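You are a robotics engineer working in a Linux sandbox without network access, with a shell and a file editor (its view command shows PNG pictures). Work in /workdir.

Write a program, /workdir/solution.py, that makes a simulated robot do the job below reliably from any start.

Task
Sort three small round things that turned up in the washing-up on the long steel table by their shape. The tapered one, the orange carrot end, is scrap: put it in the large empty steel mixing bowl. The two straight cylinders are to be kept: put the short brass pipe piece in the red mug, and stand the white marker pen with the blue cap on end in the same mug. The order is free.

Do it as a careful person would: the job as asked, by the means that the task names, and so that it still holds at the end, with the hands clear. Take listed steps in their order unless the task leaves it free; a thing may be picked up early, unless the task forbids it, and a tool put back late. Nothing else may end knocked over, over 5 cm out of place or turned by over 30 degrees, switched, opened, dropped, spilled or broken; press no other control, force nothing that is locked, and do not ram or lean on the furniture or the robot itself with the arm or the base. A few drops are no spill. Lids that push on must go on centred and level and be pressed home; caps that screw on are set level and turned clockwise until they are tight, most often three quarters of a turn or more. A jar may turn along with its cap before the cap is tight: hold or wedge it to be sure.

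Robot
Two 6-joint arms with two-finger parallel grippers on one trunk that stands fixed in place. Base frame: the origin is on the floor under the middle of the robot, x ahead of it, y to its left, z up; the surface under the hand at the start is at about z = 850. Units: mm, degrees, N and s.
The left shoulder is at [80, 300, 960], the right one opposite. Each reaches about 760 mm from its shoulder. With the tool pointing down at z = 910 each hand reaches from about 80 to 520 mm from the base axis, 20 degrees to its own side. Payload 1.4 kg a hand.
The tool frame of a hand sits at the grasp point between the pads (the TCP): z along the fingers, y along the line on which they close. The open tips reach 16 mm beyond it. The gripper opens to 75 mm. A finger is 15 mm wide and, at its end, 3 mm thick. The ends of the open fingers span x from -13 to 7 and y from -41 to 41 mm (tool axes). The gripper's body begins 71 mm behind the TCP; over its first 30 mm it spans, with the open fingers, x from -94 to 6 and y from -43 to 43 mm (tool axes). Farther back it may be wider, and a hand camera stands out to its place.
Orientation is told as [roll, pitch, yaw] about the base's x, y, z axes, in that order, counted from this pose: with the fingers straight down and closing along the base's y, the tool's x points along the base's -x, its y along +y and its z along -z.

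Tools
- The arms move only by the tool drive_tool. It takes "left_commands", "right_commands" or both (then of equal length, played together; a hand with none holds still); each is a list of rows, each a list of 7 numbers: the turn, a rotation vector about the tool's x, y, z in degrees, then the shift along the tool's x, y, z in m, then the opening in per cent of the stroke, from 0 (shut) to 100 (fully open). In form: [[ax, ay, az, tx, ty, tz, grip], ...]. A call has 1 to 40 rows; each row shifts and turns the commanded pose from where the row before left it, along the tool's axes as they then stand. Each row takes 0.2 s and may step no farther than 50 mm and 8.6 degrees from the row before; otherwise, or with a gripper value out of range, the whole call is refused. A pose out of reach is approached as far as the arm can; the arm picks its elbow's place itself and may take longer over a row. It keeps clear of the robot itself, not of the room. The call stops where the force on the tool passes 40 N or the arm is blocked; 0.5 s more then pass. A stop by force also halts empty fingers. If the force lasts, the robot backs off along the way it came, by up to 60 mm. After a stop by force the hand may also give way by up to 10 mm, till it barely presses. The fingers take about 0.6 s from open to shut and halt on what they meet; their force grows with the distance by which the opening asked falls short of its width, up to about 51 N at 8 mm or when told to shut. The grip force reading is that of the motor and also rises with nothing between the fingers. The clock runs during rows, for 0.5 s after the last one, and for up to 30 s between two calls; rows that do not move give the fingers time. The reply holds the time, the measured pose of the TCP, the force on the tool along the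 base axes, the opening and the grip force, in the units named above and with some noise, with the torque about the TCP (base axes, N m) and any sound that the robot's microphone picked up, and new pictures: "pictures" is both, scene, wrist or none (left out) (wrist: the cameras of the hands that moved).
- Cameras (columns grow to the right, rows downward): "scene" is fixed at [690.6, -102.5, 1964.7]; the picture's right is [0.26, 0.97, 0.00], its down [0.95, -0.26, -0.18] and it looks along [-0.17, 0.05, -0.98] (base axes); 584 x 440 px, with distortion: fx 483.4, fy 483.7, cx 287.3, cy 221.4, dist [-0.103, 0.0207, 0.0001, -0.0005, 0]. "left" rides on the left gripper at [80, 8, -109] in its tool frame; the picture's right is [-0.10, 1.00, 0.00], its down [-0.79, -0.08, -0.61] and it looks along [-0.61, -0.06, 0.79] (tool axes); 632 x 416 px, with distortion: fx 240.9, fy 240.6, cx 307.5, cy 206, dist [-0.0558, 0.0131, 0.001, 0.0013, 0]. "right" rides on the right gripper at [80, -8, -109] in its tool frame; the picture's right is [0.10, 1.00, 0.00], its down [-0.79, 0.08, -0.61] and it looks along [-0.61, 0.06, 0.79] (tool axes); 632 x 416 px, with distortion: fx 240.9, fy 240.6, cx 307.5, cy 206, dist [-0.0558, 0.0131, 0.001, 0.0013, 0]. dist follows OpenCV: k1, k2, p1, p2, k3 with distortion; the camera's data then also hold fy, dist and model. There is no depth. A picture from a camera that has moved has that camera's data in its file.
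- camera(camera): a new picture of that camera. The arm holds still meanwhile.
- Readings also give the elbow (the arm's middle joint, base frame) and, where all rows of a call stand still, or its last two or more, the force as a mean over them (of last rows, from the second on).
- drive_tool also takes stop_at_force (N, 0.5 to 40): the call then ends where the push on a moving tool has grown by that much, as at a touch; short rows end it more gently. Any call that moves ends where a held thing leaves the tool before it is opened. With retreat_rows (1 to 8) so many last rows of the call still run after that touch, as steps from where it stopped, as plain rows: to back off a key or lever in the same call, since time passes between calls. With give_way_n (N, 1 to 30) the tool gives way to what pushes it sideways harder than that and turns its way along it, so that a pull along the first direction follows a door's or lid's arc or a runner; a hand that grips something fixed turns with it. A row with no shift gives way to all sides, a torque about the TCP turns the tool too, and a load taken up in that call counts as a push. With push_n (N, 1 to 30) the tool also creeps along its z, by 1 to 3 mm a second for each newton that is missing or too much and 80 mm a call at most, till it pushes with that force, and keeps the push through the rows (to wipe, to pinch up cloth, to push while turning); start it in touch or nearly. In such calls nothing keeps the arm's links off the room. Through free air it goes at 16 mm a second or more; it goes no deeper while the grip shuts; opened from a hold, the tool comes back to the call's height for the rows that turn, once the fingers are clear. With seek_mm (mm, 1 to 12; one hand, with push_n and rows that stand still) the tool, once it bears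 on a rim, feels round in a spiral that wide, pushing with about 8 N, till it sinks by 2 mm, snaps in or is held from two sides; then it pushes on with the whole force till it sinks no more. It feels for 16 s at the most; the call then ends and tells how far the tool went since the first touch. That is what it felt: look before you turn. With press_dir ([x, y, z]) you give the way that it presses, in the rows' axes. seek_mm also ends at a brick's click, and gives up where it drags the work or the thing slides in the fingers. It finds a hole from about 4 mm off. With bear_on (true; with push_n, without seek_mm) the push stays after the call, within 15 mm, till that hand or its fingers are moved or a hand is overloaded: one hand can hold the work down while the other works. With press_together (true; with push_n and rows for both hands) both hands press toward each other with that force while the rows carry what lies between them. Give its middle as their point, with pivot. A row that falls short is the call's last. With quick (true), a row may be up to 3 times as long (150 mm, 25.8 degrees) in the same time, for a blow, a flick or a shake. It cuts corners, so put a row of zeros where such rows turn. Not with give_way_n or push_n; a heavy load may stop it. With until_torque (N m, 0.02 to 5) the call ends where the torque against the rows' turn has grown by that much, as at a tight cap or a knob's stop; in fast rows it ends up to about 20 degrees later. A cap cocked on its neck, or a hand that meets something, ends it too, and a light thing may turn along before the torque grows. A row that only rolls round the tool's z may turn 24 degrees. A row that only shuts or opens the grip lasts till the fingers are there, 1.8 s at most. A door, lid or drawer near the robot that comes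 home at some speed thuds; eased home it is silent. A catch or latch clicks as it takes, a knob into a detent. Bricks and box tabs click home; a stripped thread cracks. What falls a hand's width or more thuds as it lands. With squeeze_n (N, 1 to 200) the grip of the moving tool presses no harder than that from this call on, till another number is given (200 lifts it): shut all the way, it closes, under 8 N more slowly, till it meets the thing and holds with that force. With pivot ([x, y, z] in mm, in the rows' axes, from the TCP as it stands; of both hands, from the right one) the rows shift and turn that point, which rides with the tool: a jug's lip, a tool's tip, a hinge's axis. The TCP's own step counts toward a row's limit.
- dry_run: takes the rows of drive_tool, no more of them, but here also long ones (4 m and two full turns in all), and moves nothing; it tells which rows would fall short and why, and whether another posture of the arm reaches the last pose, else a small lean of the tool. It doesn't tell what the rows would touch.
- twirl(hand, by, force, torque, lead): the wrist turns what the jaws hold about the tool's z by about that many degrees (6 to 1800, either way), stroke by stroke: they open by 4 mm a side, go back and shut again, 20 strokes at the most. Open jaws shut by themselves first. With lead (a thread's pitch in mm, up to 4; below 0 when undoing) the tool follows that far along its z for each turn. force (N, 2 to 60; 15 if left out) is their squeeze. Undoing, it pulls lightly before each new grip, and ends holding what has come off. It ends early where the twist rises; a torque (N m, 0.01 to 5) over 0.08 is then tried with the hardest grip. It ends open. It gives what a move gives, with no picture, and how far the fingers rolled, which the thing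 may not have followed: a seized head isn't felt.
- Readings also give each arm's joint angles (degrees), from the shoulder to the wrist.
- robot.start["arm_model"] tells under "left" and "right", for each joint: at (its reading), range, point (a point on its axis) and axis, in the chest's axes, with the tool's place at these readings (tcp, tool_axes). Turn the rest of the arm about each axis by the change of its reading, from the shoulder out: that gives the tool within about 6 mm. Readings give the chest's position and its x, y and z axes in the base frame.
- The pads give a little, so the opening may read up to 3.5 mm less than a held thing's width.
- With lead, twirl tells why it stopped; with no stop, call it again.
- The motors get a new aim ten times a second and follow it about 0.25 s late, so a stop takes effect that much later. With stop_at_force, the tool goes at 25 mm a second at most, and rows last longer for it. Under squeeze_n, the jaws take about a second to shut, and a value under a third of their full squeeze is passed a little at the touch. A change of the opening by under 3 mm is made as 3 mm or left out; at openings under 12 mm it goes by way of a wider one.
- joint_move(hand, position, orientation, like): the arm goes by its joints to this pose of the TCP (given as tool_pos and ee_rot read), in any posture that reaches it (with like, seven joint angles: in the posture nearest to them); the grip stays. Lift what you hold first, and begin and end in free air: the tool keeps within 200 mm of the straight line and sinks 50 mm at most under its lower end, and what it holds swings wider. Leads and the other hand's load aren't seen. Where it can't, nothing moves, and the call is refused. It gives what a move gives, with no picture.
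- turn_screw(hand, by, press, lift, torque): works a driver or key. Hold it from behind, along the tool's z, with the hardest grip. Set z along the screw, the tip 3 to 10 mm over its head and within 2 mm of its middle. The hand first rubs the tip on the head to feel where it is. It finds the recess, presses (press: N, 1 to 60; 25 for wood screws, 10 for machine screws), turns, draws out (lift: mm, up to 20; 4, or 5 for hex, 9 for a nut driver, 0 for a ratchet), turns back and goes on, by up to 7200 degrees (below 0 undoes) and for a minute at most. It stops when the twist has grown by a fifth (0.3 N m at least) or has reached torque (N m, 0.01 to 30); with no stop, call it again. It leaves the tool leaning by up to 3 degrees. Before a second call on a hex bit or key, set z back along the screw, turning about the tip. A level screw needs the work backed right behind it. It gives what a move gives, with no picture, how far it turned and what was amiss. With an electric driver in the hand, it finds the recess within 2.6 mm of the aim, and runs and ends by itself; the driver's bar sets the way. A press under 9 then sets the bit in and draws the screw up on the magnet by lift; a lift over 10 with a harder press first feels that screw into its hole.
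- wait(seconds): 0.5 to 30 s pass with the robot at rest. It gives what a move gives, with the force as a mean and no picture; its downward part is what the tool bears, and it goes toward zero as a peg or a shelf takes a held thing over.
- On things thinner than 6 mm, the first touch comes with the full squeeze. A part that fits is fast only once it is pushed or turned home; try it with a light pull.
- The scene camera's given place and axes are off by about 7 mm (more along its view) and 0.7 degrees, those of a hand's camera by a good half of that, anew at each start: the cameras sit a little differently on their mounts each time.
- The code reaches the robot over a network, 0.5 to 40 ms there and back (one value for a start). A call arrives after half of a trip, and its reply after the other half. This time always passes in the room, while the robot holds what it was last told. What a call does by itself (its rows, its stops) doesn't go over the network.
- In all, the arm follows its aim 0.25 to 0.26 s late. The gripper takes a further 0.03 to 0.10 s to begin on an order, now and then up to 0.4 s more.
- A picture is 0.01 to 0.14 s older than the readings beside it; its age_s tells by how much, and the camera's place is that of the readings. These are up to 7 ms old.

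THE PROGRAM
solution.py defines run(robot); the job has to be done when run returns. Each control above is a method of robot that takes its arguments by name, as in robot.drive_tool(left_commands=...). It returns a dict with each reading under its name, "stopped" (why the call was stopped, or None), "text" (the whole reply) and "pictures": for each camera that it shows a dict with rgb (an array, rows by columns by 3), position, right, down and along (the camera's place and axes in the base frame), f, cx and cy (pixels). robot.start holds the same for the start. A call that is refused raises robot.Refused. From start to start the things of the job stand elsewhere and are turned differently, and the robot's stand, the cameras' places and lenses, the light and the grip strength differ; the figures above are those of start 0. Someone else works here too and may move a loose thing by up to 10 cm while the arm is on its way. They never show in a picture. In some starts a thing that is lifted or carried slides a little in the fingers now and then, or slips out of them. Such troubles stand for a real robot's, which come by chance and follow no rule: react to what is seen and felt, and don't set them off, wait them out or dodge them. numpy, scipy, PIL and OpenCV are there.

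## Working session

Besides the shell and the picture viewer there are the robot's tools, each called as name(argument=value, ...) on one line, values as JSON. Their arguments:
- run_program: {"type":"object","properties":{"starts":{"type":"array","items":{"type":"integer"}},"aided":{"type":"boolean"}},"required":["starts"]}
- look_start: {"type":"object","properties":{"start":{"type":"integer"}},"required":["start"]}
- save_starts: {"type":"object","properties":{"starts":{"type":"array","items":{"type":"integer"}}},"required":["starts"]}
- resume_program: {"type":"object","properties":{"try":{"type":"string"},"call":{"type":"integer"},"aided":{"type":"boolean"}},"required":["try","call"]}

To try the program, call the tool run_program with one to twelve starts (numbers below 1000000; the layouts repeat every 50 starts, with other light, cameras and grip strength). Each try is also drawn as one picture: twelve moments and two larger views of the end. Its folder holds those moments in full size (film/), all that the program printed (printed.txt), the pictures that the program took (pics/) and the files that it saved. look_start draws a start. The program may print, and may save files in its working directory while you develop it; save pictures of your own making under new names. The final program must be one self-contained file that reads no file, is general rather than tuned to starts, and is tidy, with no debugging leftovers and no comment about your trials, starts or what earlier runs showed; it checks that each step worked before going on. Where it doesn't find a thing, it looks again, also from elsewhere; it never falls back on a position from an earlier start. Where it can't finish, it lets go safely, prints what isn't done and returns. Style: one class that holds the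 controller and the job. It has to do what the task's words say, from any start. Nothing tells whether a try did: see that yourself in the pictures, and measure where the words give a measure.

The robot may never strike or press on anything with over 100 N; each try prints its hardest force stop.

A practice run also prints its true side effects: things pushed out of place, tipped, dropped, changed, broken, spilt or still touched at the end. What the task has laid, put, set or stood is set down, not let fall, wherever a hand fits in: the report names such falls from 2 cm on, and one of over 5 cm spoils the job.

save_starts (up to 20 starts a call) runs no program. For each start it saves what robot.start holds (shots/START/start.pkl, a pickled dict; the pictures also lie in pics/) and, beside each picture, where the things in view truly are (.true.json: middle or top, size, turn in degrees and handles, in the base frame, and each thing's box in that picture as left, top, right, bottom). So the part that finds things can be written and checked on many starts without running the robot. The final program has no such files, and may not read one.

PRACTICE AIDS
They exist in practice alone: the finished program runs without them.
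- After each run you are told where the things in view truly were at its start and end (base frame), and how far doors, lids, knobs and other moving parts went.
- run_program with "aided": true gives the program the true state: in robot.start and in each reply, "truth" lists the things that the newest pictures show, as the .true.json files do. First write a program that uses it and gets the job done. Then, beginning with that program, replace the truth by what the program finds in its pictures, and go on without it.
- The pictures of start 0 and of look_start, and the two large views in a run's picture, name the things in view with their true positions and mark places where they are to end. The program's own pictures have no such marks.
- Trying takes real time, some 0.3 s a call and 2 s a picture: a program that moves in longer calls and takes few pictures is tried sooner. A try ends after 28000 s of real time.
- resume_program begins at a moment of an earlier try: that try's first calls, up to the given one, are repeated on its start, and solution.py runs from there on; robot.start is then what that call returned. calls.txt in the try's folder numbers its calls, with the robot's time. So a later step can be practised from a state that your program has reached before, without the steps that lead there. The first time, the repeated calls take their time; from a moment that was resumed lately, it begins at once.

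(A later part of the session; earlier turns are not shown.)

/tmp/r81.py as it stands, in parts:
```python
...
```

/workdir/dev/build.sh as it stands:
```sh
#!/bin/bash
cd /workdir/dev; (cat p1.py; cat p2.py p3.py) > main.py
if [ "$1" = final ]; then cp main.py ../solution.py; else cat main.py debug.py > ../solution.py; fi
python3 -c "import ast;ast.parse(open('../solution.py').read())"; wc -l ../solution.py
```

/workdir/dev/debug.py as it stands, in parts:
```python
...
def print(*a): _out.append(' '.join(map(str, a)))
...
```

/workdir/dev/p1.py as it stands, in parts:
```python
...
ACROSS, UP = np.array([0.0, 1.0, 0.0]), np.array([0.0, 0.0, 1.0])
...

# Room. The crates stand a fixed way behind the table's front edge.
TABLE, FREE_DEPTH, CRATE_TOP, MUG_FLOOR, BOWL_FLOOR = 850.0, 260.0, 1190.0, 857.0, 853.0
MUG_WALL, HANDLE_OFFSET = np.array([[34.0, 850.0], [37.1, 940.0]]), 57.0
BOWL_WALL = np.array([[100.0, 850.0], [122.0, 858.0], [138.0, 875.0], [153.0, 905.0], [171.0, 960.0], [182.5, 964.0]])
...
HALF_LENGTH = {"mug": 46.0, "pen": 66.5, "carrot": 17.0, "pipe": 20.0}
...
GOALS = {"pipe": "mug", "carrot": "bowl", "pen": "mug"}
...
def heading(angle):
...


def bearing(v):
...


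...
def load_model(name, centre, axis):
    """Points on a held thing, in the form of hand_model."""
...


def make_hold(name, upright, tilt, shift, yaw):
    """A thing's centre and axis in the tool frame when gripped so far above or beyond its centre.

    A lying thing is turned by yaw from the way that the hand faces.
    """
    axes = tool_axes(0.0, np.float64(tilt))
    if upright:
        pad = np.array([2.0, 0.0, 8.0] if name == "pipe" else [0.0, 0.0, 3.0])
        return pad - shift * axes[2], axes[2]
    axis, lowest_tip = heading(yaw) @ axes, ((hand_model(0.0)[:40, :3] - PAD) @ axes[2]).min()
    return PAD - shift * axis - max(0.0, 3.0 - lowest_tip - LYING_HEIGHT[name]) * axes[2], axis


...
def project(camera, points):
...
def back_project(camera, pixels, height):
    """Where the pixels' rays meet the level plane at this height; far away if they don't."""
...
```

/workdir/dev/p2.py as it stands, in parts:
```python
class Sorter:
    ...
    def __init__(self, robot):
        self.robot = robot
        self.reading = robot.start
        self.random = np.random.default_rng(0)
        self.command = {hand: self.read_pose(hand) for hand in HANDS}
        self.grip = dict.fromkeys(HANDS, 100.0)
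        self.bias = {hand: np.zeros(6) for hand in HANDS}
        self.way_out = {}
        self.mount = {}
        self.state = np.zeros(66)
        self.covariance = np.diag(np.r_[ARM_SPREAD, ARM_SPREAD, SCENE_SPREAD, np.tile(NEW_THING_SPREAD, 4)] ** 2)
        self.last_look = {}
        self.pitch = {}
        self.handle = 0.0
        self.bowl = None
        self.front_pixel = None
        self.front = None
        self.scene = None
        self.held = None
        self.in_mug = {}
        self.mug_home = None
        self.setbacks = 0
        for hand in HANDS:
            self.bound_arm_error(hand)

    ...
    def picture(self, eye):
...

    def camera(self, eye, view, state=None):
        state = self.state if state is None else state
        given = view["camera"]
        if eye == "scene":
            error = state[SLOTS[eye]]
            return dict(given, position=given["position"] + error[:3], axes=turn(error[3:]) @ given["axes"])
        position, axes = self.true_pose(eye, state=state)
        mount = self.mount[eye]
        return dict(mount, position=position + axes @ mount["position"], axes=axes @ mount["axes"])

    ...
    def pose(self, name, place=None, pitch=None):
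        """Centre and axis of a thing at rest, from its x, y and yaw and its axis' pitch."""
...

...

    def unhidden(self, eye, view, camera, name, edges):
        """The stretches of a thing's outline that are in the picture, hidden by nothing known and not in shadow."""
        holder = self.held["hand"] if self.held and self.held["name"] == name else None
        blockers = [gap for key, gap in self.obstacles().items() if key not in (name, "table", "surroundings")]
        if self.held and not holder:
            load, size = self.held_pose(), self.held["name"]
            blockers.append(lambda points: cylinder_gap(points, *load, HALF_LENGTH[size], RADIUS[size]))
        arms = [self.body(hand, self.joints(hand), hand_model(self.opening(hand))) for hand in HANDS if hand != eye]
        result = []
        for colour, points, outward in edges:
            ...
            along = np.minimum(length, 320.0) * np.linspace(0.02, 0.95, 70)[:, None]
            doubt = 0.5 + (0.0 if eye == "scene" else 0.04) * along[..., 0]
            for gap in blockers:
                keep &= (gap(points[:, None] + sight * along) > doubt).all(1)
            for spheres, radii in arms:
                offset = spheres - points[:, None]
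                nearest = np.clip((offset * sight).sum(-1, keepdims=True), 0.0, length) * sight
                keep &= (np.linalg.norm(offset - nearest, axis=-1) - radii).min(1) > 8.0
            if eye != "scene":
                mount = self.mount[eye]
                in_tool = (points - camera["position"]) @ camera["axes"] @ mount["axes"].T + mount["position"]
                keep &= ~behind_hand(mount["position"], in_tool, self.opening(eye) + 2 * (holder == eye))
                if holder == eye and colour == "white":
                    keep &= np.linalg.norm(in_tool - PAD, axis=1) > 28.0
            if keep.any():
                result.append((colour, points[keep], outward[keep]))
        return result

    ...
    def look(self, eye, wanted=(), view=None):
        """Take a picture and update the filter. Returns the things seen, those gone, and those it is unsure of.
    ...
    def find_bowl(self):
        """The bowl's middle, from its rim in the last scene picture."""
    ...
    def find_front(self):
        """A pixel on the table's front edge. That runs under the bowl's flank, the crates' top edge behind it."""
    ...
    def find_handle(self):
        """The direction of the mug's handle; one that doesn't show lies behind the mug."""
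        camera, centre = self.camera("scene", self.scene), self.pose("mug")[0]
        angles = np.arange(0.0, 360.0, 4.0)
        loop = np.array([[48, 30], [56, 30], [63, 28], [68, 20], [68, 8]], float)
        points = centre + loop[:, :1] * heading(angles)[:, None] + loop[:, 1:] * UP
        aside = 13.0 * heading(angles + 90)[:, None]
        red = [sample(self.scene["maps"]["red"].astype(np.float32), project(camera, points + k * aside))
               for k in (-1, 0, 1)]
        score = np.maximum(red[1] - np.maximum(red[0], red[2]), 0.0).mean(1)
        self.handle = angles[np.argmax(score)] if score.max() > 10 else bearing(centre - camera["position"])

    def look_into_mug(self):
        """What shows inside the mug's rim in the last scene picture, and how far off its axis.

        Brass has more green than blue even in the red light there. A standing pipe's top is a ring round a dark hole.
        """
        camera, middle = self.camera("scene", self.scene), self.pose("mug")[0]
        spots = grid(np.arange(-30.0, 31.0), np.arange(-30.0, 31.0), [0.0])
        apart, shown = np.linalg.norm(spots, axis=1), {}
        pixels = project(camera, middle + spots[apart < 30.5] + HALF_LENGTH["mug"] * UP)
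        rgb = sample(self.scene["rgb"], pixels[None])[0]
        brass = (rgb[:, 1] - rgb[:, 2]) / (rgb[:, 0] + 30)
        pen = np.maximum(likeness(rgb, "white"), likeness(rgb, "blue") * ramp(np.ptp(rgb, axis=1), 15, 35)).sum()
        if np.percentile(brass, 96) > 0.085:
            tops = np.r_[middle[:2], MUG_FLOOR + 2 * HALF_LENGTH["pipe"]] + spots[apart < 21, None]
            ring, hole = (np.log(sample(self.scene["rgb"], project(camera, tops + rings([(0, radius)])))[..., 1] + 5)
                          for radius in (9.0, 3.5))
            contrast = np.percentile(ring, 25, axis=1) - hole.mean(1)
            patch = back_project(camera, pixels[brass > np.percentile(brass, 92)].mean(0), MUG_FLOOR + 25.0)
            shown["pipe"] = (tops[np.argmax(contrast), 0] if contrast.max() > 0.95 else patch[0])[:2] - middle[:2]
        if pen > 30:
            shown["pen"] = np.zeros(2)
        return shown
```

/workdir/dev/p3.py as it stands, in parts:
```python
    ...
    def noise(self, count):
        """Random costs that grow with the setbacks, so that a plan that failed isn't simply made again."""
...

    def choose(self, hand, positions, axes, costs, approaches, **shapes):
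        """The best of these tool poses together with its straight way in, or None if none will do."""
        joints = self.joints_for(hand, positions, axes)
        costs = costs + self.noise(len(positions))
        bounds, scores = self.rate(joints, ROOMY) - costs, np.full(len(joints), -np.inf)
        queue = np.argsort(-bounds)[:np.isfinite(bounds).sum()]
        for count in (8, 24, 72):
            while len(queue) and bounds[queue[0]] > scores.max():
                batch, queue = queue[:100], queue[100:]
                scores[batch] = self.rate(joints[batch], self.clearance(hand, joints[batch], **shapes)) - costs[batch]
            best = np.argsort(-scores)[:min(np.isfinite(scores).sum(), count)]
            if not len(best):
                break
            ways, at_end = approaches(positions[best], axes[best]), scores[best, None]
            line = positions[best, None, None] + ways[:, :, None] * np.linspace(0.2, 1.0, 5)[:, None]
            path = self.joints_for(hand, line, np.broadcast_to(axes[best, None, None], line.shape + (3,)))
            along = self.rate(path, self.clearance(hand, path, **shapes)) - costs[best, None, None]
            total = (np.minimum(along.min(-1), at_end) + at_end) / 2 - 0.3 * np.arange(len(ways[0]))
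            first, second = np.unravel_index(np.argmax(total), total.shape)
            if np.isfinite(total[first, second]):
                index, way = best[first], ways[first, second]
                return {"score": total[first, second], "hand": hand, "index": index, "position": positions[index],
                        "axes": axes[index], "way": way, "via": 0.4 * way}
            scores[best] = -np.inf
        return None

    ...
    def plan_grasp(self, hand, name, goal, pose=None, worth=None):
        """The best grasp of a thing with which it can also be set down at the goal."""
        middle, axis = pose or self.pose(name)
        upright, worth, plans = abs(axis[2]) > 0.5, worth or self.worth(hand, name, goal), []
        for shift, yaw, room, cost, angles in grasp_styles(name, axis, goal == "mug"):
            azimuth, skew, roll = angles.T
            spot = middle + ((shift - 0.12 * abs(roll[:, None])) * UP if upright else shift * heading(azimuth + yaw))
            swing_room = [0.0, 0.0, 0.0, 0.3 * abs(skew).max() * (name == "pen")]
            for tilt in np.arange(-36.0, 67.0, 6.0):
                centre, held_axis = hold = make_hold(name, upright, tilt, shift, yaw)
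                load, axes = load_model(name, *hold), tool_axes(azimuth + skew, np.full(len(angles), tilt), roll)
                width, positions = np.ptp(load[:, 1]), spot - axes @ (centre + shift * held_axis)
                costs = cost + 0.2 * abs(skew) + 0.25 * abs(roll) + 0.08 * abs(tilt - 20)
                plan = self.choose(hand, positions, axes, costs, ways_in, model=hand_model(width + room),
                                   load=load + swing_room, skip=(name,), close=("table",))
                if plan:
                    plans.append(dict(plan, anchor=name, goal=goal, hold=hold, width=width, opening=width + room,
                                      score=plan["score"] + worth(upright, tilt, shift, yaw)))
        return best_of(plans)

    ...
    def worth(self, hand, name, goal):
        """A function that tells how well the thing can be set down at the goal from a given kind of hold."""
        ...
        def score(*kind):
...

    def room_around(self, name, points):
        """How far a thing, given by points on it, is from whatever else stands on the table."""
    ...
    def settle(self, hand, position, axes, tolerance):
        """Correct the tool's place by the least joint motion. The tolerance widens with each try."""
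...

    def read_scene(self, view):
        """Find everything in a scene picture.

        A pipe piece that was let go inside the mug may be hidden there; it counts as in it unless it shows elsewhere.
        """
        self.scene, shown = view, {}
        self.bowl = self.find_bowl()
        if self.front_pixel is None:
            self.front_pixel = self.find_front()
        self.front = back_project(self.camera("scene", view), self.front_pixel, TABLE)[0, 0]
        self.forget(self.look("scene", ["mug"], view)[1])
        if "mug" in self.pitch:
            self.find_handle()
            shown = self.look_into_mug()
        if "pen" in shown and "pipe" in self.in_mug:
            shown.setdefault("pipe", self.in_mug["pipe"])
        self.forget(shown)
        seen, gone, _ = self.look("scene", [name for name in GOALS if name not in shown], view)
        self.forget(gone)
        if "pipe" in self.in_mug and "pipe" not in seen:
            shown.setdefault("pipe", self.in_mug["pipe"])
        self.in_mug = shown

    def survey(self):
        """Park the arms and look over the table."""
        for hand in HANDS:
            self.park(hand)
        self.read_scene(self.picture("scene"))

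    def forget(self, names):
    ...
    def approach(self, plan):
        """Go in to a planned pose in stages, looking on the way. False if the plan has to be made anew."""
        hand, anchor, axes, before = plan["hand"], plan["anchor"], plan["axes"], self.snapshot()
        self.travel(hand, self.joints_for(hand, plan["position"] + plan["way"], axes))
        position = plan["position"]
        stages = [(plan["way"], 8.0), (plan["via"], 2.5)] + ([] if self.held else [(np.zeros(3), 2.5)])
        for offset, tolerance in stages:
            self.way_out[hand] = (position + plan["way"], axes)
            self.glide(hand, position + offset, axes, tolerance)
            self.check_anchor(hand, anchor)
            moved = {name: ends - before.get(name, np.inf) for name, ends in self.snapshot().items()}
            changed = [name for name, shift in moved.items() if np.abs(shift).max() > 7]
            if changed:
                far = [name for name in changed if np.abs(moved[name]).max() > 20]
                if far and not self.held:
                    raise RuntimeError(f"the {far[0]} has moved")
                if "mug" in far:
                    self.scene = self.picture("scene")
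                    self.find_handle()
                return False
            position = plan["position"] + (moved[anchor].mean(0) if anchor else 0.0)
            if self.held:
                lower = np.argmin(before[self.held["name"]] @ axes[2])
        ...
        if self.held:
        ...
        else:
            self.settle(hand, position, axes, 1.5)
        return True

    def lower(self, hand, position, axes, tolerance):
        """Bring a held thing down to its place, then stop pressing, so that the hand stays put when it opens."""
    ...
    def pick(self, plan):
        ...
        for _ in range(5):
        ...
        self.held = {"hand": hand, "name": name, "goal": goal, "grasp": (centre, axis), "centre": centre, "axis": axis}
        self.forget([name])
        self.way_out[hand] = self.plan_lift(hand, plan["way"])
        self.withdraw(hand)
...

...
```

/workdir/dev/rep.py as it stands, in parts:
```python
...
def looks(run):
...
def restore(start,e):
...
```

```bash
cd /workdir/dev && grep "mug masses\|APPROACH left mug\|Setback\|SIDE" ../runs/028_start84/out.txt | cut -c1-200; grep "APPROACH left pen" ../runs/028_start88/out.txt | cut -c1-200; python3 rep.py 028_start88 140 143 146 028_start84 215 255
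```

```text
    mug masses {} true [-114.9   57.1  -26. ]
    mug masses {} true [-114.9   57.1  -26. ]
    mug masses {} true [-114.9   57.1  -26. ]
    mug masses {} true [-114.9   57.1  -26. ]
Setback: the pipe has moved
    mug masses {} true [-115.9  144.1  -26. ]
[119] APPROACH left mug-> sc=-7.6 p=[703.8  55.7 936.4] az=-18 tilt=56 way=[-17.4   5.7  67.6] q=[-22.  59.  40.  20.   4.  -2.] op=None yaw=0.0 stroke=None
    mug masses {'pipe': array([ 5., -4.])} true [  5.1  -2.9 -19. ]
    mug masses {'pipe': array([ 5., -3.])} true [  5.1  -2.9 -19. ]
[200] APPROACH left mug-> sc=9.5 p=[671.2  73.  966.7] az=0 tilt=76 way=[ 21.7 -12.5 105. ] q=[-27.  40.  84. -23.  27.  -6.] op=None yaw=0.0 stroke=None
    SIDE c=[42.6 -0.4 25. ] ax=[97.5 -0.5 22.1] foot=[  9.3   2.5 101.6] relerr=[-0.3  2.7 -1.9] (0.0s)
[205] APPROACH left mug-> sc=9.6 p=[666.4  79.2 970. ] az=-54 tilt=76 way=[ 22.8 -10.2 105. ] q=[-12.  43.  78. -16. -41.  13.] op=None yaw=0.0 stroke=None
    SIDE c=[45.  -0.6 21.4] ax=[97.9 -0.1 20.4] foot=[ -3.6   2.4 102.4] relerr=[ 2.9  4.2 -3.2] (0.0s)
    SIDE c=[41.7 -0.1 25.7] ax=[97.9 -0.4 20.6] foot=[-19.7   6.9  50.9] relerr=[ 0.8  2.1 -1.6] (0.0s)
Setback: the left hand is held up
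[231] APPROACH left mug-> sc=19.9 p=[687.8  37.1 968.2] az=0 tilt=80 way=[-12.5  21.7 105. ] q=[-30.  47.  75. -25.  30.  -5.] op=None yaw=0.0 stroke=None
    SIDE c=[48.  -0.4 26.8] ax=[98.1  0.3 19.5] foot=[-1.4  1.1 98.3] relerr=[-0.4  1.5 -2.2] (0.0s)
    SIDE c=[50.7 -0.3 24.6] ax=[98.1  0.5 19.5] foot=[ 10.3 -16.7  50.2] relerr=[-3.  -1.8 -3.4] (0.0s)
[243] APPROACH left mug-> sc=20.8 p=[699.4  45.2 976.8] az=-6 tilt=80 way=[-20.2  14.7 105. ] q=[-27.  46.  74. -25.  21.  -3.] op=None yaw=0.0 stroke=None
    SIDE c=[49.7 -0.3 26.8] ax=[98.   0.5 19.7] foot=[  0.6   0.7 101.6] relerr=[ 0.9  3.3 -1.9] (0.0s)
    SIDE c=[50.8 -0.3 25. ] ax=[98.1  0.6 19.5] foot=[ 15.6 -12.6  48.2] relerr=[-3.  -1.3 -4.3] (0.0s)
Setback: the left hand is held up
[270] APPROACH left mug-> sc=22.5 p=[672.1  74.  974.6] az=12 tilt=88 way=[ -7.7 -23.8 105. ] q=[-31.  45.  86. -42.  43.  -1.] op=None yaw=0.0 stroke=None
    SIDE c=[47.3 -0.  18.1] ax=[98.9  0.7 14.7] foot=[ -9.6  -0.4 111.1] relerr=[-2.2 -0.5 -0.9] (2.0s)
[274] APPROACH left mug-> sc=22.7 p=[665.6  54.2 972.4] az=-18 tilt=80 way=[ 24.5   5.2 105. ] q=[-24.  38.  91. -33.   6.  -0.] op=None yaw=0.0 stroke=None
    SIDE c=[50.8 -0.2 19.8] ax=[98.9  0.4 14.8] foot=[ 1.5 -0.6 95.1] relerr=[ 1.1  2.5 -1.5] (2.2s)
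    SIDE c=[49.1 -0.1 17.2] ax=[98.9  0.3 14.6] foot=[-26.5  -4.4  54.7] relerr=[-2.1 -1.1  1.2] (2.4s)
    SIDE c=[49.6 -0.  17.9] ax=[99.1  0.3 13.4] foot=[-23.8  -4.9   1.9] relerr=[-1.1  0.4 -0.7] (2.2s)
    mug masses {'pipe': array([-10.,  14.]), 'pen': array([0., 0.])} true [  7.2  -6.  -19. ]
[136] APPROACH left pen->[557. 375. -90.   0.] sc=36.5 p=[630.6 208.1 868.6] az=-68 tilt=48 way=[-12.9  32.4  54.9] q=[ -0.  59.  46.  48. -44.  61.] op=66.2 yaw=0.0 stroke=None
[156] APPROACH left pen->[537.5 225.  -90.    0. ] sc=42.3 p=[630.4 198.4 868.6] az=52 tilt=48 way=[-30.  -37.9  43.5] q=[-19.  62.  40.  53.  44. -60.] op=66.2 yaw=0.0 stroke=None
[197] APPROACH left pen->mug sc=26.5 p=[534.5 268.4 869. ] az=-264 tilt=0 way=[ 0.  0. 65.] q=[  2.  46.  64.  66.  -0. -93.] op=42.2 yaw=0.0 stroke=None
140 ({'mug', 'pen'}, set(), set()) None
143 ({'pen'}, set(), set()) None
146 (set(), {'pen'}, set()) None
215 ({'mug'}, set(), set()) {'centre': array([42.3, -0.1, 21.4]), 'axis': array([ 1. , -0. ,  0.2]), 'support': None}
255 ({'mug'}, set(), set()) {'centre': array([48.1, -0.3, 25.2]), 'axis': array([1. , 0. , 0.2]), 'support': None}
```

View /workdir/dev/m1.png

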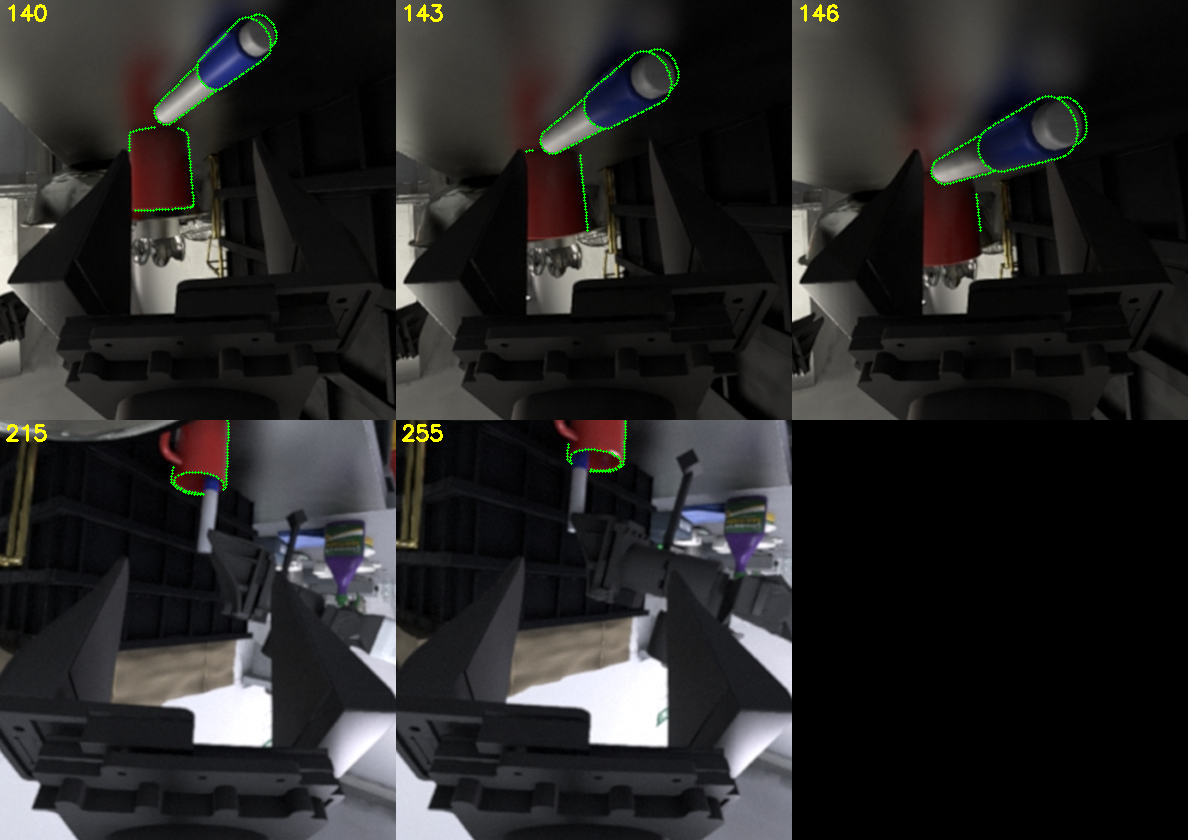

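```bash
cd /workdir/dev && for p in p1 p2 p3; do cp $p.py $p.v7; done; python3 - <<'EOF'
def sub(f,a,b):
    s=open(f).read(); assert s.count(a)==1,(f,a,s.count(a)); open(f,'w').write(s.replace(a,b))
sub('p1.py','''# Room. The crates stand a fixed way behind the table's front edge.
TABLE, FREE_DEPTH, CRATE_TOP, MUG_FLOOR, BOWL_FLOOR = 850.0, 260.0, 1190.0, 857.0, 853.0
''','''# Room. The crates, with a parcel on top, stand a fixed way behind the table's front edge and left of the bowl.
TABLE, MUG_FLOOR, BOWL_FLOOR = 850.0, 857.0, 853.0
FREE_DEPTH, CRATE_TOP, PARCEL_TOP, CRATE_SPAN = 260.0, 1190.0, 1260.0, (120.0, 650.0)
''')
sub('p2.py','''        self.in_mug = {}
        self.mug_home = None
        self.setbacks = 0
''','''        self.taken = set()
        self.in_mug = {}
        self.mug_home = None
        self.setbacks = 0
        self.unfinished = []
''')
sub('p2.py','''    def unhidden(self, eye, view, camera, name, edges):
''','''    def behind_crates(self, camera, points):
        """Which points the crates hide from a camera high above them."""
        rays = camera["position"] - points
        x, y, _ = (points + rays * (PARCEL_TOP - points[:, 2:]) / rays[:, 2:] - [self.front, self.bowl[1], 0.0]).T
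        return (x > FREE_DEPTH) & (y > CRATE_SPAN[0]) & (y < CRATE_SPAN[1])

    def unhidden(self, eye, view, camera, name, edges):
''')
sub('p2.py','''            if eye != "scene":
                mount = self.mount[eye]
''','''            if eye == "scene":
                keep &= ~self.behind_crates(camera, points)
            else:
                mount = self.mount[eye]
''')
sub('p2.py','''        """The direction of the mug's handle; one that doesn't show lies behind the mug."""
''','''        """The direction of the mug's handle; one that doesn't show lies behind the crates or the mug."""
''')
sub('p2.py','''        self.handle = angles[np.argmax(score)] if score.max() > 10 else bearing(centre - camera["position"])
''','''        hidden = 0.0 if self.behind_crates(camera, points[:, 2]).any() else bearing(centre - camera["position"])
        self.handle = angles[np.argmax(score)] if score.max() > 10 else hidden
''')
sub('p2.py','''        pixels = project(camera, middle + spots[apart < 30.5] + HALF_LENGTH["mug"] * UP)
''','''        mouth = middle + spots[apart < 30.5] + HALF_LENGTH["mug"] * UP
        if self.behind_crates(camera, mouth).any():
            return shown
        pixels = project(camera, mouth)
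''')
sub('p2.py','''            shown["pen"] = np.zeros(2)
        return shown''','''            shown["pen"] = np.zeros(2)
        return {name: spot for name, spot in shown.items() if name in self.taken}''')
s=open('p3.py').read()
a=s.index('    def read_scene(self, view):'); b=s.index('    def survey(self):')
s=s[:a]+'''    def read_scene(self, view):
        """Find everything in a scene picture.

        A thing that was let go inside the mug, or that shows there after a slip, counts as in it unless it is found
        on the table. Only one that was let go there and also shows there isn't searched for.
        """
        self.scene, shown = view, {}
        self.bowl = self.find_bowl()
        if self.front_pixel is None:
            self.front_pixel = self.find_front()
        self.front = back_project(self.camera("scene", view), self.front_pixel, TABLE)[0, 0]
        self.forget(self.look("scene", ["mug"], view)[1])
        if "mug" in self.pitch:
            self.find_handle()
            shown = self.look_into_mug()
        self.forget(self.look("scene", set(GOALS) - (set(shown) & set(self.in_mug)), view)[1])
        self.in_mug = {name: spot for name, spot in {**self.in_mug, **shown}.items() if name not in self.pitch}

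'''+s[b:]
open('p3.py','w').write(s)
sub('p3.py','''        self.forget([name])
        self.way_out[hand] = self.plan_lift''','''        self.taken.add(name)
        self.forget([name])
        self.way_out[hand] = self.plan_lift''')
# grasps beside the crates
sub('p3.py','''        upright, worth, plans = abs(axis[2]) > 0.5, worth or self.worth(hand, name, goal), []
''','''        upright, worth, plans = abs(axis[2]) > 0.5, worth or self.worth(hand, name, goal), []
        overlap = max(1.0 - self.room_around(name, load_model(name, middle, axis)[:, :3]), 0.0)
''')
sub('p3.py','''            swing_room = [0.0, 0.0, 0.0, 0.3 * abs(skew).max() * (name == "pen")]
''','''            swing_room = [0.0, 0.0, 0.0, 0.3 * abs(skew).max() * (name == "pen") - overlap]
''')
sub('p3.py','''                                   load=load + swing_room, skip=(name,), close=("table",))
''','''                                   load=load + swing_room, skip=(name,), close=("table", "surroundings"))
''')
# approaches that came to nothing
sub('p3.py','''    def choose(self, hand, positions, axes, costs, approaches, **shapes):
''','''    def shun(self, positions, axes):
        """Costs for poses like those at which an approach came to nothing."""
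        return sum(12.0 * np.exp(-np.square(positions - plan["position"]).sum(1) / 20 ** 2
                                 - np.square(axes - plan["axes"]).sum((1, 2)) / 0.4) for plan in self.unfinished)

    def choose(self, hand, positions, axes, costs, approaches, **shapes):
''')
sub('p3.py','''        costs = costs + self.noise(len(positions))
''','''        costs = costs + self.noise(len(positions)) + self.shun(positions, axes)
''')
sub('p3.py','''        position = plan["position"]
        stages =''','''        self.unfinished.append(plan)
        position = plan["position"]
        stages =''')
sub('p3.py','''                    self.find_handle()
                return False
''','''                    self.find_handle()
                self.unfinished.pop()
                return False
''')
sub('p3.py','''            self.settle(hand, position, axes, 1.5)
        return True
''','''            self.settle(hand, position, axes, 1.5)
        self.unfinished.pop()
        return True
''')
sub('p3.py','''                    self.setbacks = 0
''','''                    self.setbacks, self.unfinished = 0, []
''')
EOF
./build.sh; PYTHONPATH=.:$PYTHONPATH python3 /tmp/r81.py 2>&1 | sed 's/np.float64//g' | cut -c1-600
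cat > /tmp/fl.py <<'EOF'
# filling values where a thing is not seen by its edges: truly there vs truly gone
exec(open('rep.py').read().split("if __name__")[0])
import glob
N={'carrot':'carrot end','pipe':'brass nipple','mug':'mug','pen':'marker pen'}
part=int(sys.argv[1])
runs=[f.split('/')[2] for f in sorted(glob.glob('../runs/*/log.pkl')) if f.split('/')[2][:3] in ('021','024','027','028')][part::2]
for run in runs:
    start,E=looks(run); known={}
    for a,e in E.items():
        k,T=e[0],e[3]
        if e[1] is None: continue
        S,view=restore(start,e); S.measure_hold=lambda *x:None; log=[]
        f0=S.filling; S.filling=lambda n,ey,v:(log.append((n,f0(n,ey,v),S.pose(n)[0])),log[-1][1])[1]
        seen,gone,uns=S.look(k['eye'],k['wanted'],view)
        for n,f,p in log:
            t=T.get(N[n]); tr=None if not t else np.array(t['centre'],float)-(17*heading(float(t['yaw'])) if n=='mug' else 0)
            if n in gone or n in uns or n in seen: print(run,a,k['eye'],n,'fill %.2f'%f,'dist',None if tr is None else round(np.linalg.norm(tr-p)),'gone' if n in gone else 'unsure' if n in uns else 'found',flush=True)
EOF
(PYTHONPATH=.:$PYTHONPATH OMP_NUM_THREADS=1 python3 /tmp/fl.py 0 > /tmp/f0.txt 2>&1 & PYTHONPATH=.:$PYTHONPATH OMP_NUM_THREADS=1 python3 /tmp/fl.py 1 > /tmp/f1.txt 2>&1; wait); cat /tmp/f0.txt /tmp/f1.txt | sort -k6,6n | awk '{print $1,$2,$3,$4,$6,$8,$9}' | column -c 200
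```

```text
1767 ../solution.py
446.9520561127016 [ 553. -279.] {'mug': array([606.1, 139.9, 896. ]), 'pen': array([645.4, 299.7, 860. ]), 'pipe': array([686. ,  78.5, 870. ]), 'carrot': array([ 550.2, -280.5,  867. ])} 268.0 -1.8106103634606825
0 50.0 60.0 True {} | 0 50.0 90.0 True {'left': (-5.219856935964318)} | 0 50.0 120.0 True {'left': (7.507243348762044)} | 0 50.0 150.0 True {} | 0 50.0 180.0 True {} | 0 80.0 60.0 False {'left': (5.042361911421425)} | 0 80.0 90.0 True {'left': (7.507243348762044)} | 0 80.0 120.0 True {'left': (7.507243348762044)} | 0 80.0 150.0 True {'left': (-5.219856935965)} | 0 80.0 180.0 True {} | 
 l sc=35 az=-12 t=36 [-25.   43.3   0. ] 3.416431188583374
2 50.0 60.0 True {} | 2 50.0 90.0 True {'left': (-3.3517859675996924)} | 2 50.0 120.0 True {'left': (9.956872539057404)} | 2 50.0 150.0 True {} | 2 50.0 180.0 True {} | 2 80.0 60.0 False {'left': (3.202690999498129)} | 2 80.0 90.0 True {'left': (5.615742199957241)} | 2 80.0 120.0 True {'left': (7.913460112421799)} | 2 80.0 150.0 True {'left': (6.001328699086245)} | 2 80.0 180.0 True {} | 
 l sc=38 az=-24 t=36 [-25.   43.3   0. ] 3.4778153896331787
4 50.0 60.0 True {'left': (-13.547334403488989)} | 4 50.0 90.0 True {'left': (3.35359496842753)} | 4 50.0 120.0 True {'left': (8.363649402577785)} | 4 50.0 150.0 True {'left': (-9.276643493508677)} | 4 50.0 180.0 True {} | 4 80.0 60.0 False {'left': (6.731561360654233)} | 4 80.0 90.0 True {'left': (7.664037868138493)} | 4 80.0 120.0 True {'left': (12.408879042946383)} | 4 80.0 150.0 True {'left': (3.1809393115341122)} | 4 80.0 180.0 True {} | 
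 l sc=45 az=-48 t=36 [ 0. 80.  0.] 3.5998411178588867bash: column: command not found
```

save_starts(starts=[100,101,102,103,104,105,106,107,108,110,111,112,113,114,115,116,117,118,119,120])

```text
shots/100: start.pkl, pics/000_scene.true.json, pics/000_right.true.json, pics/000_left.true.json
shots/101: start.pkl, pics/000_scene.true.json, pics/000_right.true.json, pics/000_left.true.json
shots/102: start.pkl, pics/000_scene.true.json, pics/000_right.true.json, pics/000_left.true.json
shots/103: start.pkl, pics/000_scene.true.json, pics/000_right.true.json, pics/000_left.true.json
shots/104: start.pkl, pics/000_scene.true.json, pics/000_right.true.json, pics/000_left.true.json
shots/105: start.pkl, pics/000_scene.true.json, pics/000_right.true.json, pics/000_left.true.json
shots/106: start.pkl, pics/000_scene.true.json, pics/000_right.true.json, pics/000_left.true.json
shots/107: start.pkl, pics/000_scene.true.json, pics/000_right.true.json, pics/000_left.true.json
shots/108: start.pkl, pics/000_scene.true.json, pics/000_right.true.json, pics/000_left.true.json
shots/110: start.pkl, pics/000_scene.true.json, pics/000_right.true.json, pics/000_left.true.json
shots/111: start.pkl, pics/000_scene.true.json, pics/000_right.true.json, pics/000_left.true.json
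shots/112: start.pkl, pics/000_scene.true.json, pics/000_right.true.json, pics/000_left.true.json
shots/113: start.pkl, pics/000_scene.true.json, pics/000_right.true.json, pics/000_left.true.json
shots/114: start.pkl, pics/000_scene.true.json, pics/000_right.true.json, pics/000_left.true.json
shots/115: start.pkl, pics/000_scene.true.json, pics/000_right.true.json, pics/000_left.true.json
shots/116: start.pkl, pics/000_scene.true.json, pics/000_right.true.json, pics/000_left.true.json
shots/117: start.pkl, pics/000_scene.true.json, pics/000_right.true.json, pics/000_left.true.json
shots/118: start.pkl, pics/000_scene.true.json, pics/000_right.true.json, pics/000_left.true.json
shots/119: start.pkl, pics/000_scene.true.json, pics/000_right.true.json, pics/000_left.true.json
start 120: the simulator could not run this start; take another
```

```bash
cd /workdir/dev; cat /tmp/f0.txt /tmp/f1.txt | sort -k6,6n | awk '{printf "%s:%s %s %s %s d=%s %s | ", substr($1,10),$2,substr($3,1,1),$4,$6,$8,$9; if(NR%4==0) print ""}'; echo; ls ../shots | wc -l
```

```text
50:49 r pipe 0.00 d=86 gone | 50:50 s pipe 0.00 d=86 found | 52:47 l pipe 0.00 d=61 found | 54:48 l pipe 0.00 d=70 found | 
66:47 r pipe 0.00 d=94 found | 72:96 l pen 0.00 d=3 gone | 135:47 l mug 0.00 d=103 gone | 135:48 s mug 0.00 d=103 found | 
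136:51 r pen 0.00 d=4 gone | 81:97 l pipe 0.00 d=87 found | 82:108 s mug 0.00 d=73 found | 84:228 s carrot 0.00 d=None gone | 
84:97 l pipe 0.00 d=87 found | 88:91 l pipe 0.00 d=94 found | 75:56 r pen 0.08 d=3 gone | 82:103 l mug 0.15 d=73 gone | 
72:97 s pen 0.19 d=3 gone | 64:97 l pipe 0.23 d=84 found | 57:98 r pen 0.34 d=2 gone | 88:146 l pen 0.65 d=6 gone | 
67:59 r pipe 0.72 d=4 unsure | 82:107 l mug 0.74 d=73 unsure | 74:93 l pipe 0.78 d=3 unsure | 71:51 r pen 0.80 d=7 unsure | 
66:47 r mug 0.81 d=1 unsure | 79:50 r pipe 0.82 d=5 unsure | 88:59 r pipe 0.85 d=7 unsure | 79:98 l pipe 0.87 d=4 unsure | 
66:89 l pipe 0.90 d=2 unsure | 50:104 l pipe 0.91 d=4 unsure | 78:99 l pipe 0.93 d=8 unsure | 78:95 l pipe 0.94 d=8 unsure | 
135:28 r mug 0.97 d=10 unsure | 63:97 l pipe 0.98 d=4 unsure | 72:93 l pipe 0.98 d=4 unsure | 35:28 r mug 0.98 d=4 found | 
84:122 l mug 0.98 d=3 unsure | 50:64 r pipe 0.99 d=3 found | 79:99 s pipe 0.99 d=4 unsure | 51:104 r mug 1.00 d=3 unsure | 
51:108 r mug 1.00 d=3 unsure | 54:27 r mug 1.00 d=12 found | 56:157 r mug 1.00 d=4 unsure | 57:106 r pen 1.00 d=2 unsure | 
63:223 l mug 1.00 d=5 unsure | 35:152 r mug 1.00 d=3 unsure | 35:157 r mug 1.00 d=3 unsure | 35:170 r mug 1.00 d=3 unsure | 
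133:26 r mug 1.00 d=12 unsure | 133:36 l mug 1.00 d=10 unsure | 
57
```

save_starts(starts=[121,122,123,124,125,126,127,128,129,131,132,134,137,138,139,150,151,152,153,154])

```text
shots/121: start.pkl, pics/000_scene.true.json, pics/000_right.true.json, pics/000_left.true.json
shots/122: start.pkl, pics/000_scene.true.json, pics/000_right.true.json, pics/000_left.true.json
shots/123: start.pkl, pics/000_scene.true.json, pics/000_right.true.json, pics/000_left.true.json
shots/124: start.pkl, pics/000_scene.true.json, pics/000_right.true.json, pics/000_left.true.json
shots/125: start.pkl, pics/000_scene.true.json, pics/000_right.true.json, pics/000_left.true.json
shots/126: start.pkl, pics/000_scene.true.json, pics/000_right.true.json, pics/000_left.true.json
shots/127: start.pkl, pics/000_scene.true.json, pics/000_right.true.json, pics/000_left.true.json
shots/128: start.pkl, pics/000_scene.true.json, pics/000_right.true.json, pics/000_left.true.json
shots/129: start.pkl, pics/000_scene.true.json, pics/000_right.true.json, pics/000_left.true.json
shots/131: start.pkl, pics/000_scene.true.json, pics/000_right.true.json, pics/000_left.true.json
shots/132: start.pkl, pics/000_scene.true.json, pics/000_right.true.json, pics/000_left.true.json
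shots/134: start.pkl, pics/000_scene.true.json, pics/000_right.true.json, pics/000_left.true.json
shots/137: start.pkl, pics/000_scene.true.json, pics/000_right.true.json, pics/000_left.true.json
shots/138: start.pkl, pics/000_scene.true.json, pics/000_right.true.json, pics/000_left.true.json
shots/139: start.pkl, pics/000_scene.true.json, pics/000_right.true.json, pics/000_left.true.json
shots/150: start.pkl, pics/000_scene.true.json, pics/000_right.true.json, pics/000_left.true.json
shots/151: start.pkl, pics/000_scene.true.json, pics/000_right.true.json, pics/000_left.true.json
shots/152: start.pkl, pics/000_scene.true.json, pics/000_right.true.json, pics/000_left.true.json
shots/153: start.pkl, pics/000_scene.true.json, pics/000_right.true.json, pics/000_left.true.json
shots/154: start.pkl, pics/000_scene.true.json, pics/000_right.true.json, pics/000_left.true.json
```

save_starts(starts=[155,156,157,158,160,161,162,163,164,165,166,167,168,169,171,172,173,174,175,176])

```text
shots/155: start.pkl, pics/000_scene.true.json, pics/000_right.true.json, pics/000_left.true.json
shots/156: start.pkl, pics/000_scene.true.json, pics/000_right.true.json, pics/000_left.true.json
shots/157: start.pkl, pics/000_scene.true.json, pics/000_right.true.json, pics/000_left.true.json
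shots/158: start.pkl, pics/000_scene.true.json, pics/000_right.true.json, pics/000_left.true.json
shots/160: start.pkl, pics/000_scene.true.json, pics/000_right.true.json, pics/000_left.true.json
shots/161: start.pkl, pics/000_scene.true.json, pics/000_right.true.json, pics/000_left.true.json
shots/162: start.pkl, pics/000_scene.true.json, pics/000_right.true.json, pics/000_left.true.json
shots/163: start.pkl, pics/000_scene.true.json, pics/000_right.true.json, pics/000_left.true.json
shots/164: start.pkl, pics/000_scene.true.json, pics/000_right.true.json, pics/000_left.true.json
shots/165: start.pkl, pics/000_scene.true.json, pics/000_right.true.json, pics/000_left.true.json
shots/166: start.pkl, pics/000_scene.true.json, pics/000_right.true.json, pics/000_left.true.json
shots/167: start.pkl, pics/000_scene.true.json, pics/000_right.true.json, pics/000_left.true.json
shots/168: start.pkl, pics/000_scene.true.json, pics/000_right.true.json, pics/000_left.true.json
shots/169: start.pkl, pics/000_scene.true.json, pics/000_right.true.json, pics/000_left.true.json
shots/171: start.pkl, pics/000_scene.true.json, pics/000_right.true.json, pics/000_left.true.json
shots/172: start.pkl, pics/000_scene.true.json, pics/000_right.true.json, pics/000_left.true.json
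shots/173: start.pkl, pics/000_scene.true.json, pics/000_right.true.json, pics/000_left.true.json
shots/174: start.pkl, pics/000_scene.true.json, pics/000_right.true.json, pics/000_left.true.json
shots/175: start.pkl, pics/000_scene.true.json, pics/000_right.true.json, pics/000_left.true.json
shots/176: start.pkl, pics/000_scene.true.json, pics/000_right.true.json, pics/000_left.true.json
```

save_starts(starts=[177,178,179,181,182,183,184,185,186,187,188,189,200,201,202,203,204,205,206,207])

```text
shots/177: start.pkl, pics/000_scene.true.json, pics/000_right.true.json, pics/000_left.true.json
shots/178: start.pkl, pics/000_scene.true.json, pics/000_right.true.json, pics/000_left.true.json
shots/179: start.pkl, pics/000_scene.true.json, pics/000_right.true.json, pics/000_left.true.json
shots/181: start.pkl, pics/000_scene.true.json, pics/000_right.true.json, pics/000_left.true.json
shots/182: start.pkl, pics/000_scene.true.json, pics/000_right.true.json, pics/000_left.true.json
shots/183: start.pkl, pics/000_scene.true.json, pics/000_right.true.json, pics/000_left.true.json
shots/184: start.pkl, pics/000_scene.true.json, pics/000_right.true.json, pics/000_left.true.json
shots/185: start.pkl, pics/000_scene.true.json, pics/000_right.true.json, pics/000_left.true.json
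shots/186: start.pkl, pics/000_scene.true.json, pics/000_right.true.json, pics/000_left.true.json
shots/187: start.pkl, pics/000_scene.true.json, pics/000_right.true.json, pics/000_left.true.json
shots/188: start.pkl, pics/000_scene.true.json, pics/000_right.true.json, pics/000_left.true.json
shots/189: start.pkl, pics/000_scene.true.json, pics/000_right.true.json, pics/000_left.true.json
shots/200: start.pkl, pics/000_scene.true.json, pics/000_right.true.json, pics/000_left.true.json
shots/201: start.pkl, pics/000_scene.true.json, pics/000_right.true.json, pics/000_left.true.json
shots/202: start.pkl, pics/000_scene.true.json, pics/000_right.true.json, pics/000_left.true.json
shots/203: start.pkl, pics/000_scene.true.json, pics/000_right.true.json, pics/000_left.true.json
shots/204: start.pkl, pics/000_scene.true.json, pics/000_right.true.json, pics/000_left.true.json
shots/205: start.pkl, pics/000_scene.true.json, pics/000_right.true.json, pics/000_left.true.json
shots/206: start.pkl, pics/000_scene.true.json, pics/000_right.true.json, pics/000_left.true.json
shots/207: start.pkl, pics/000_scene.true.json, pics/000_right.true.json, pics/000_left.true.json
```

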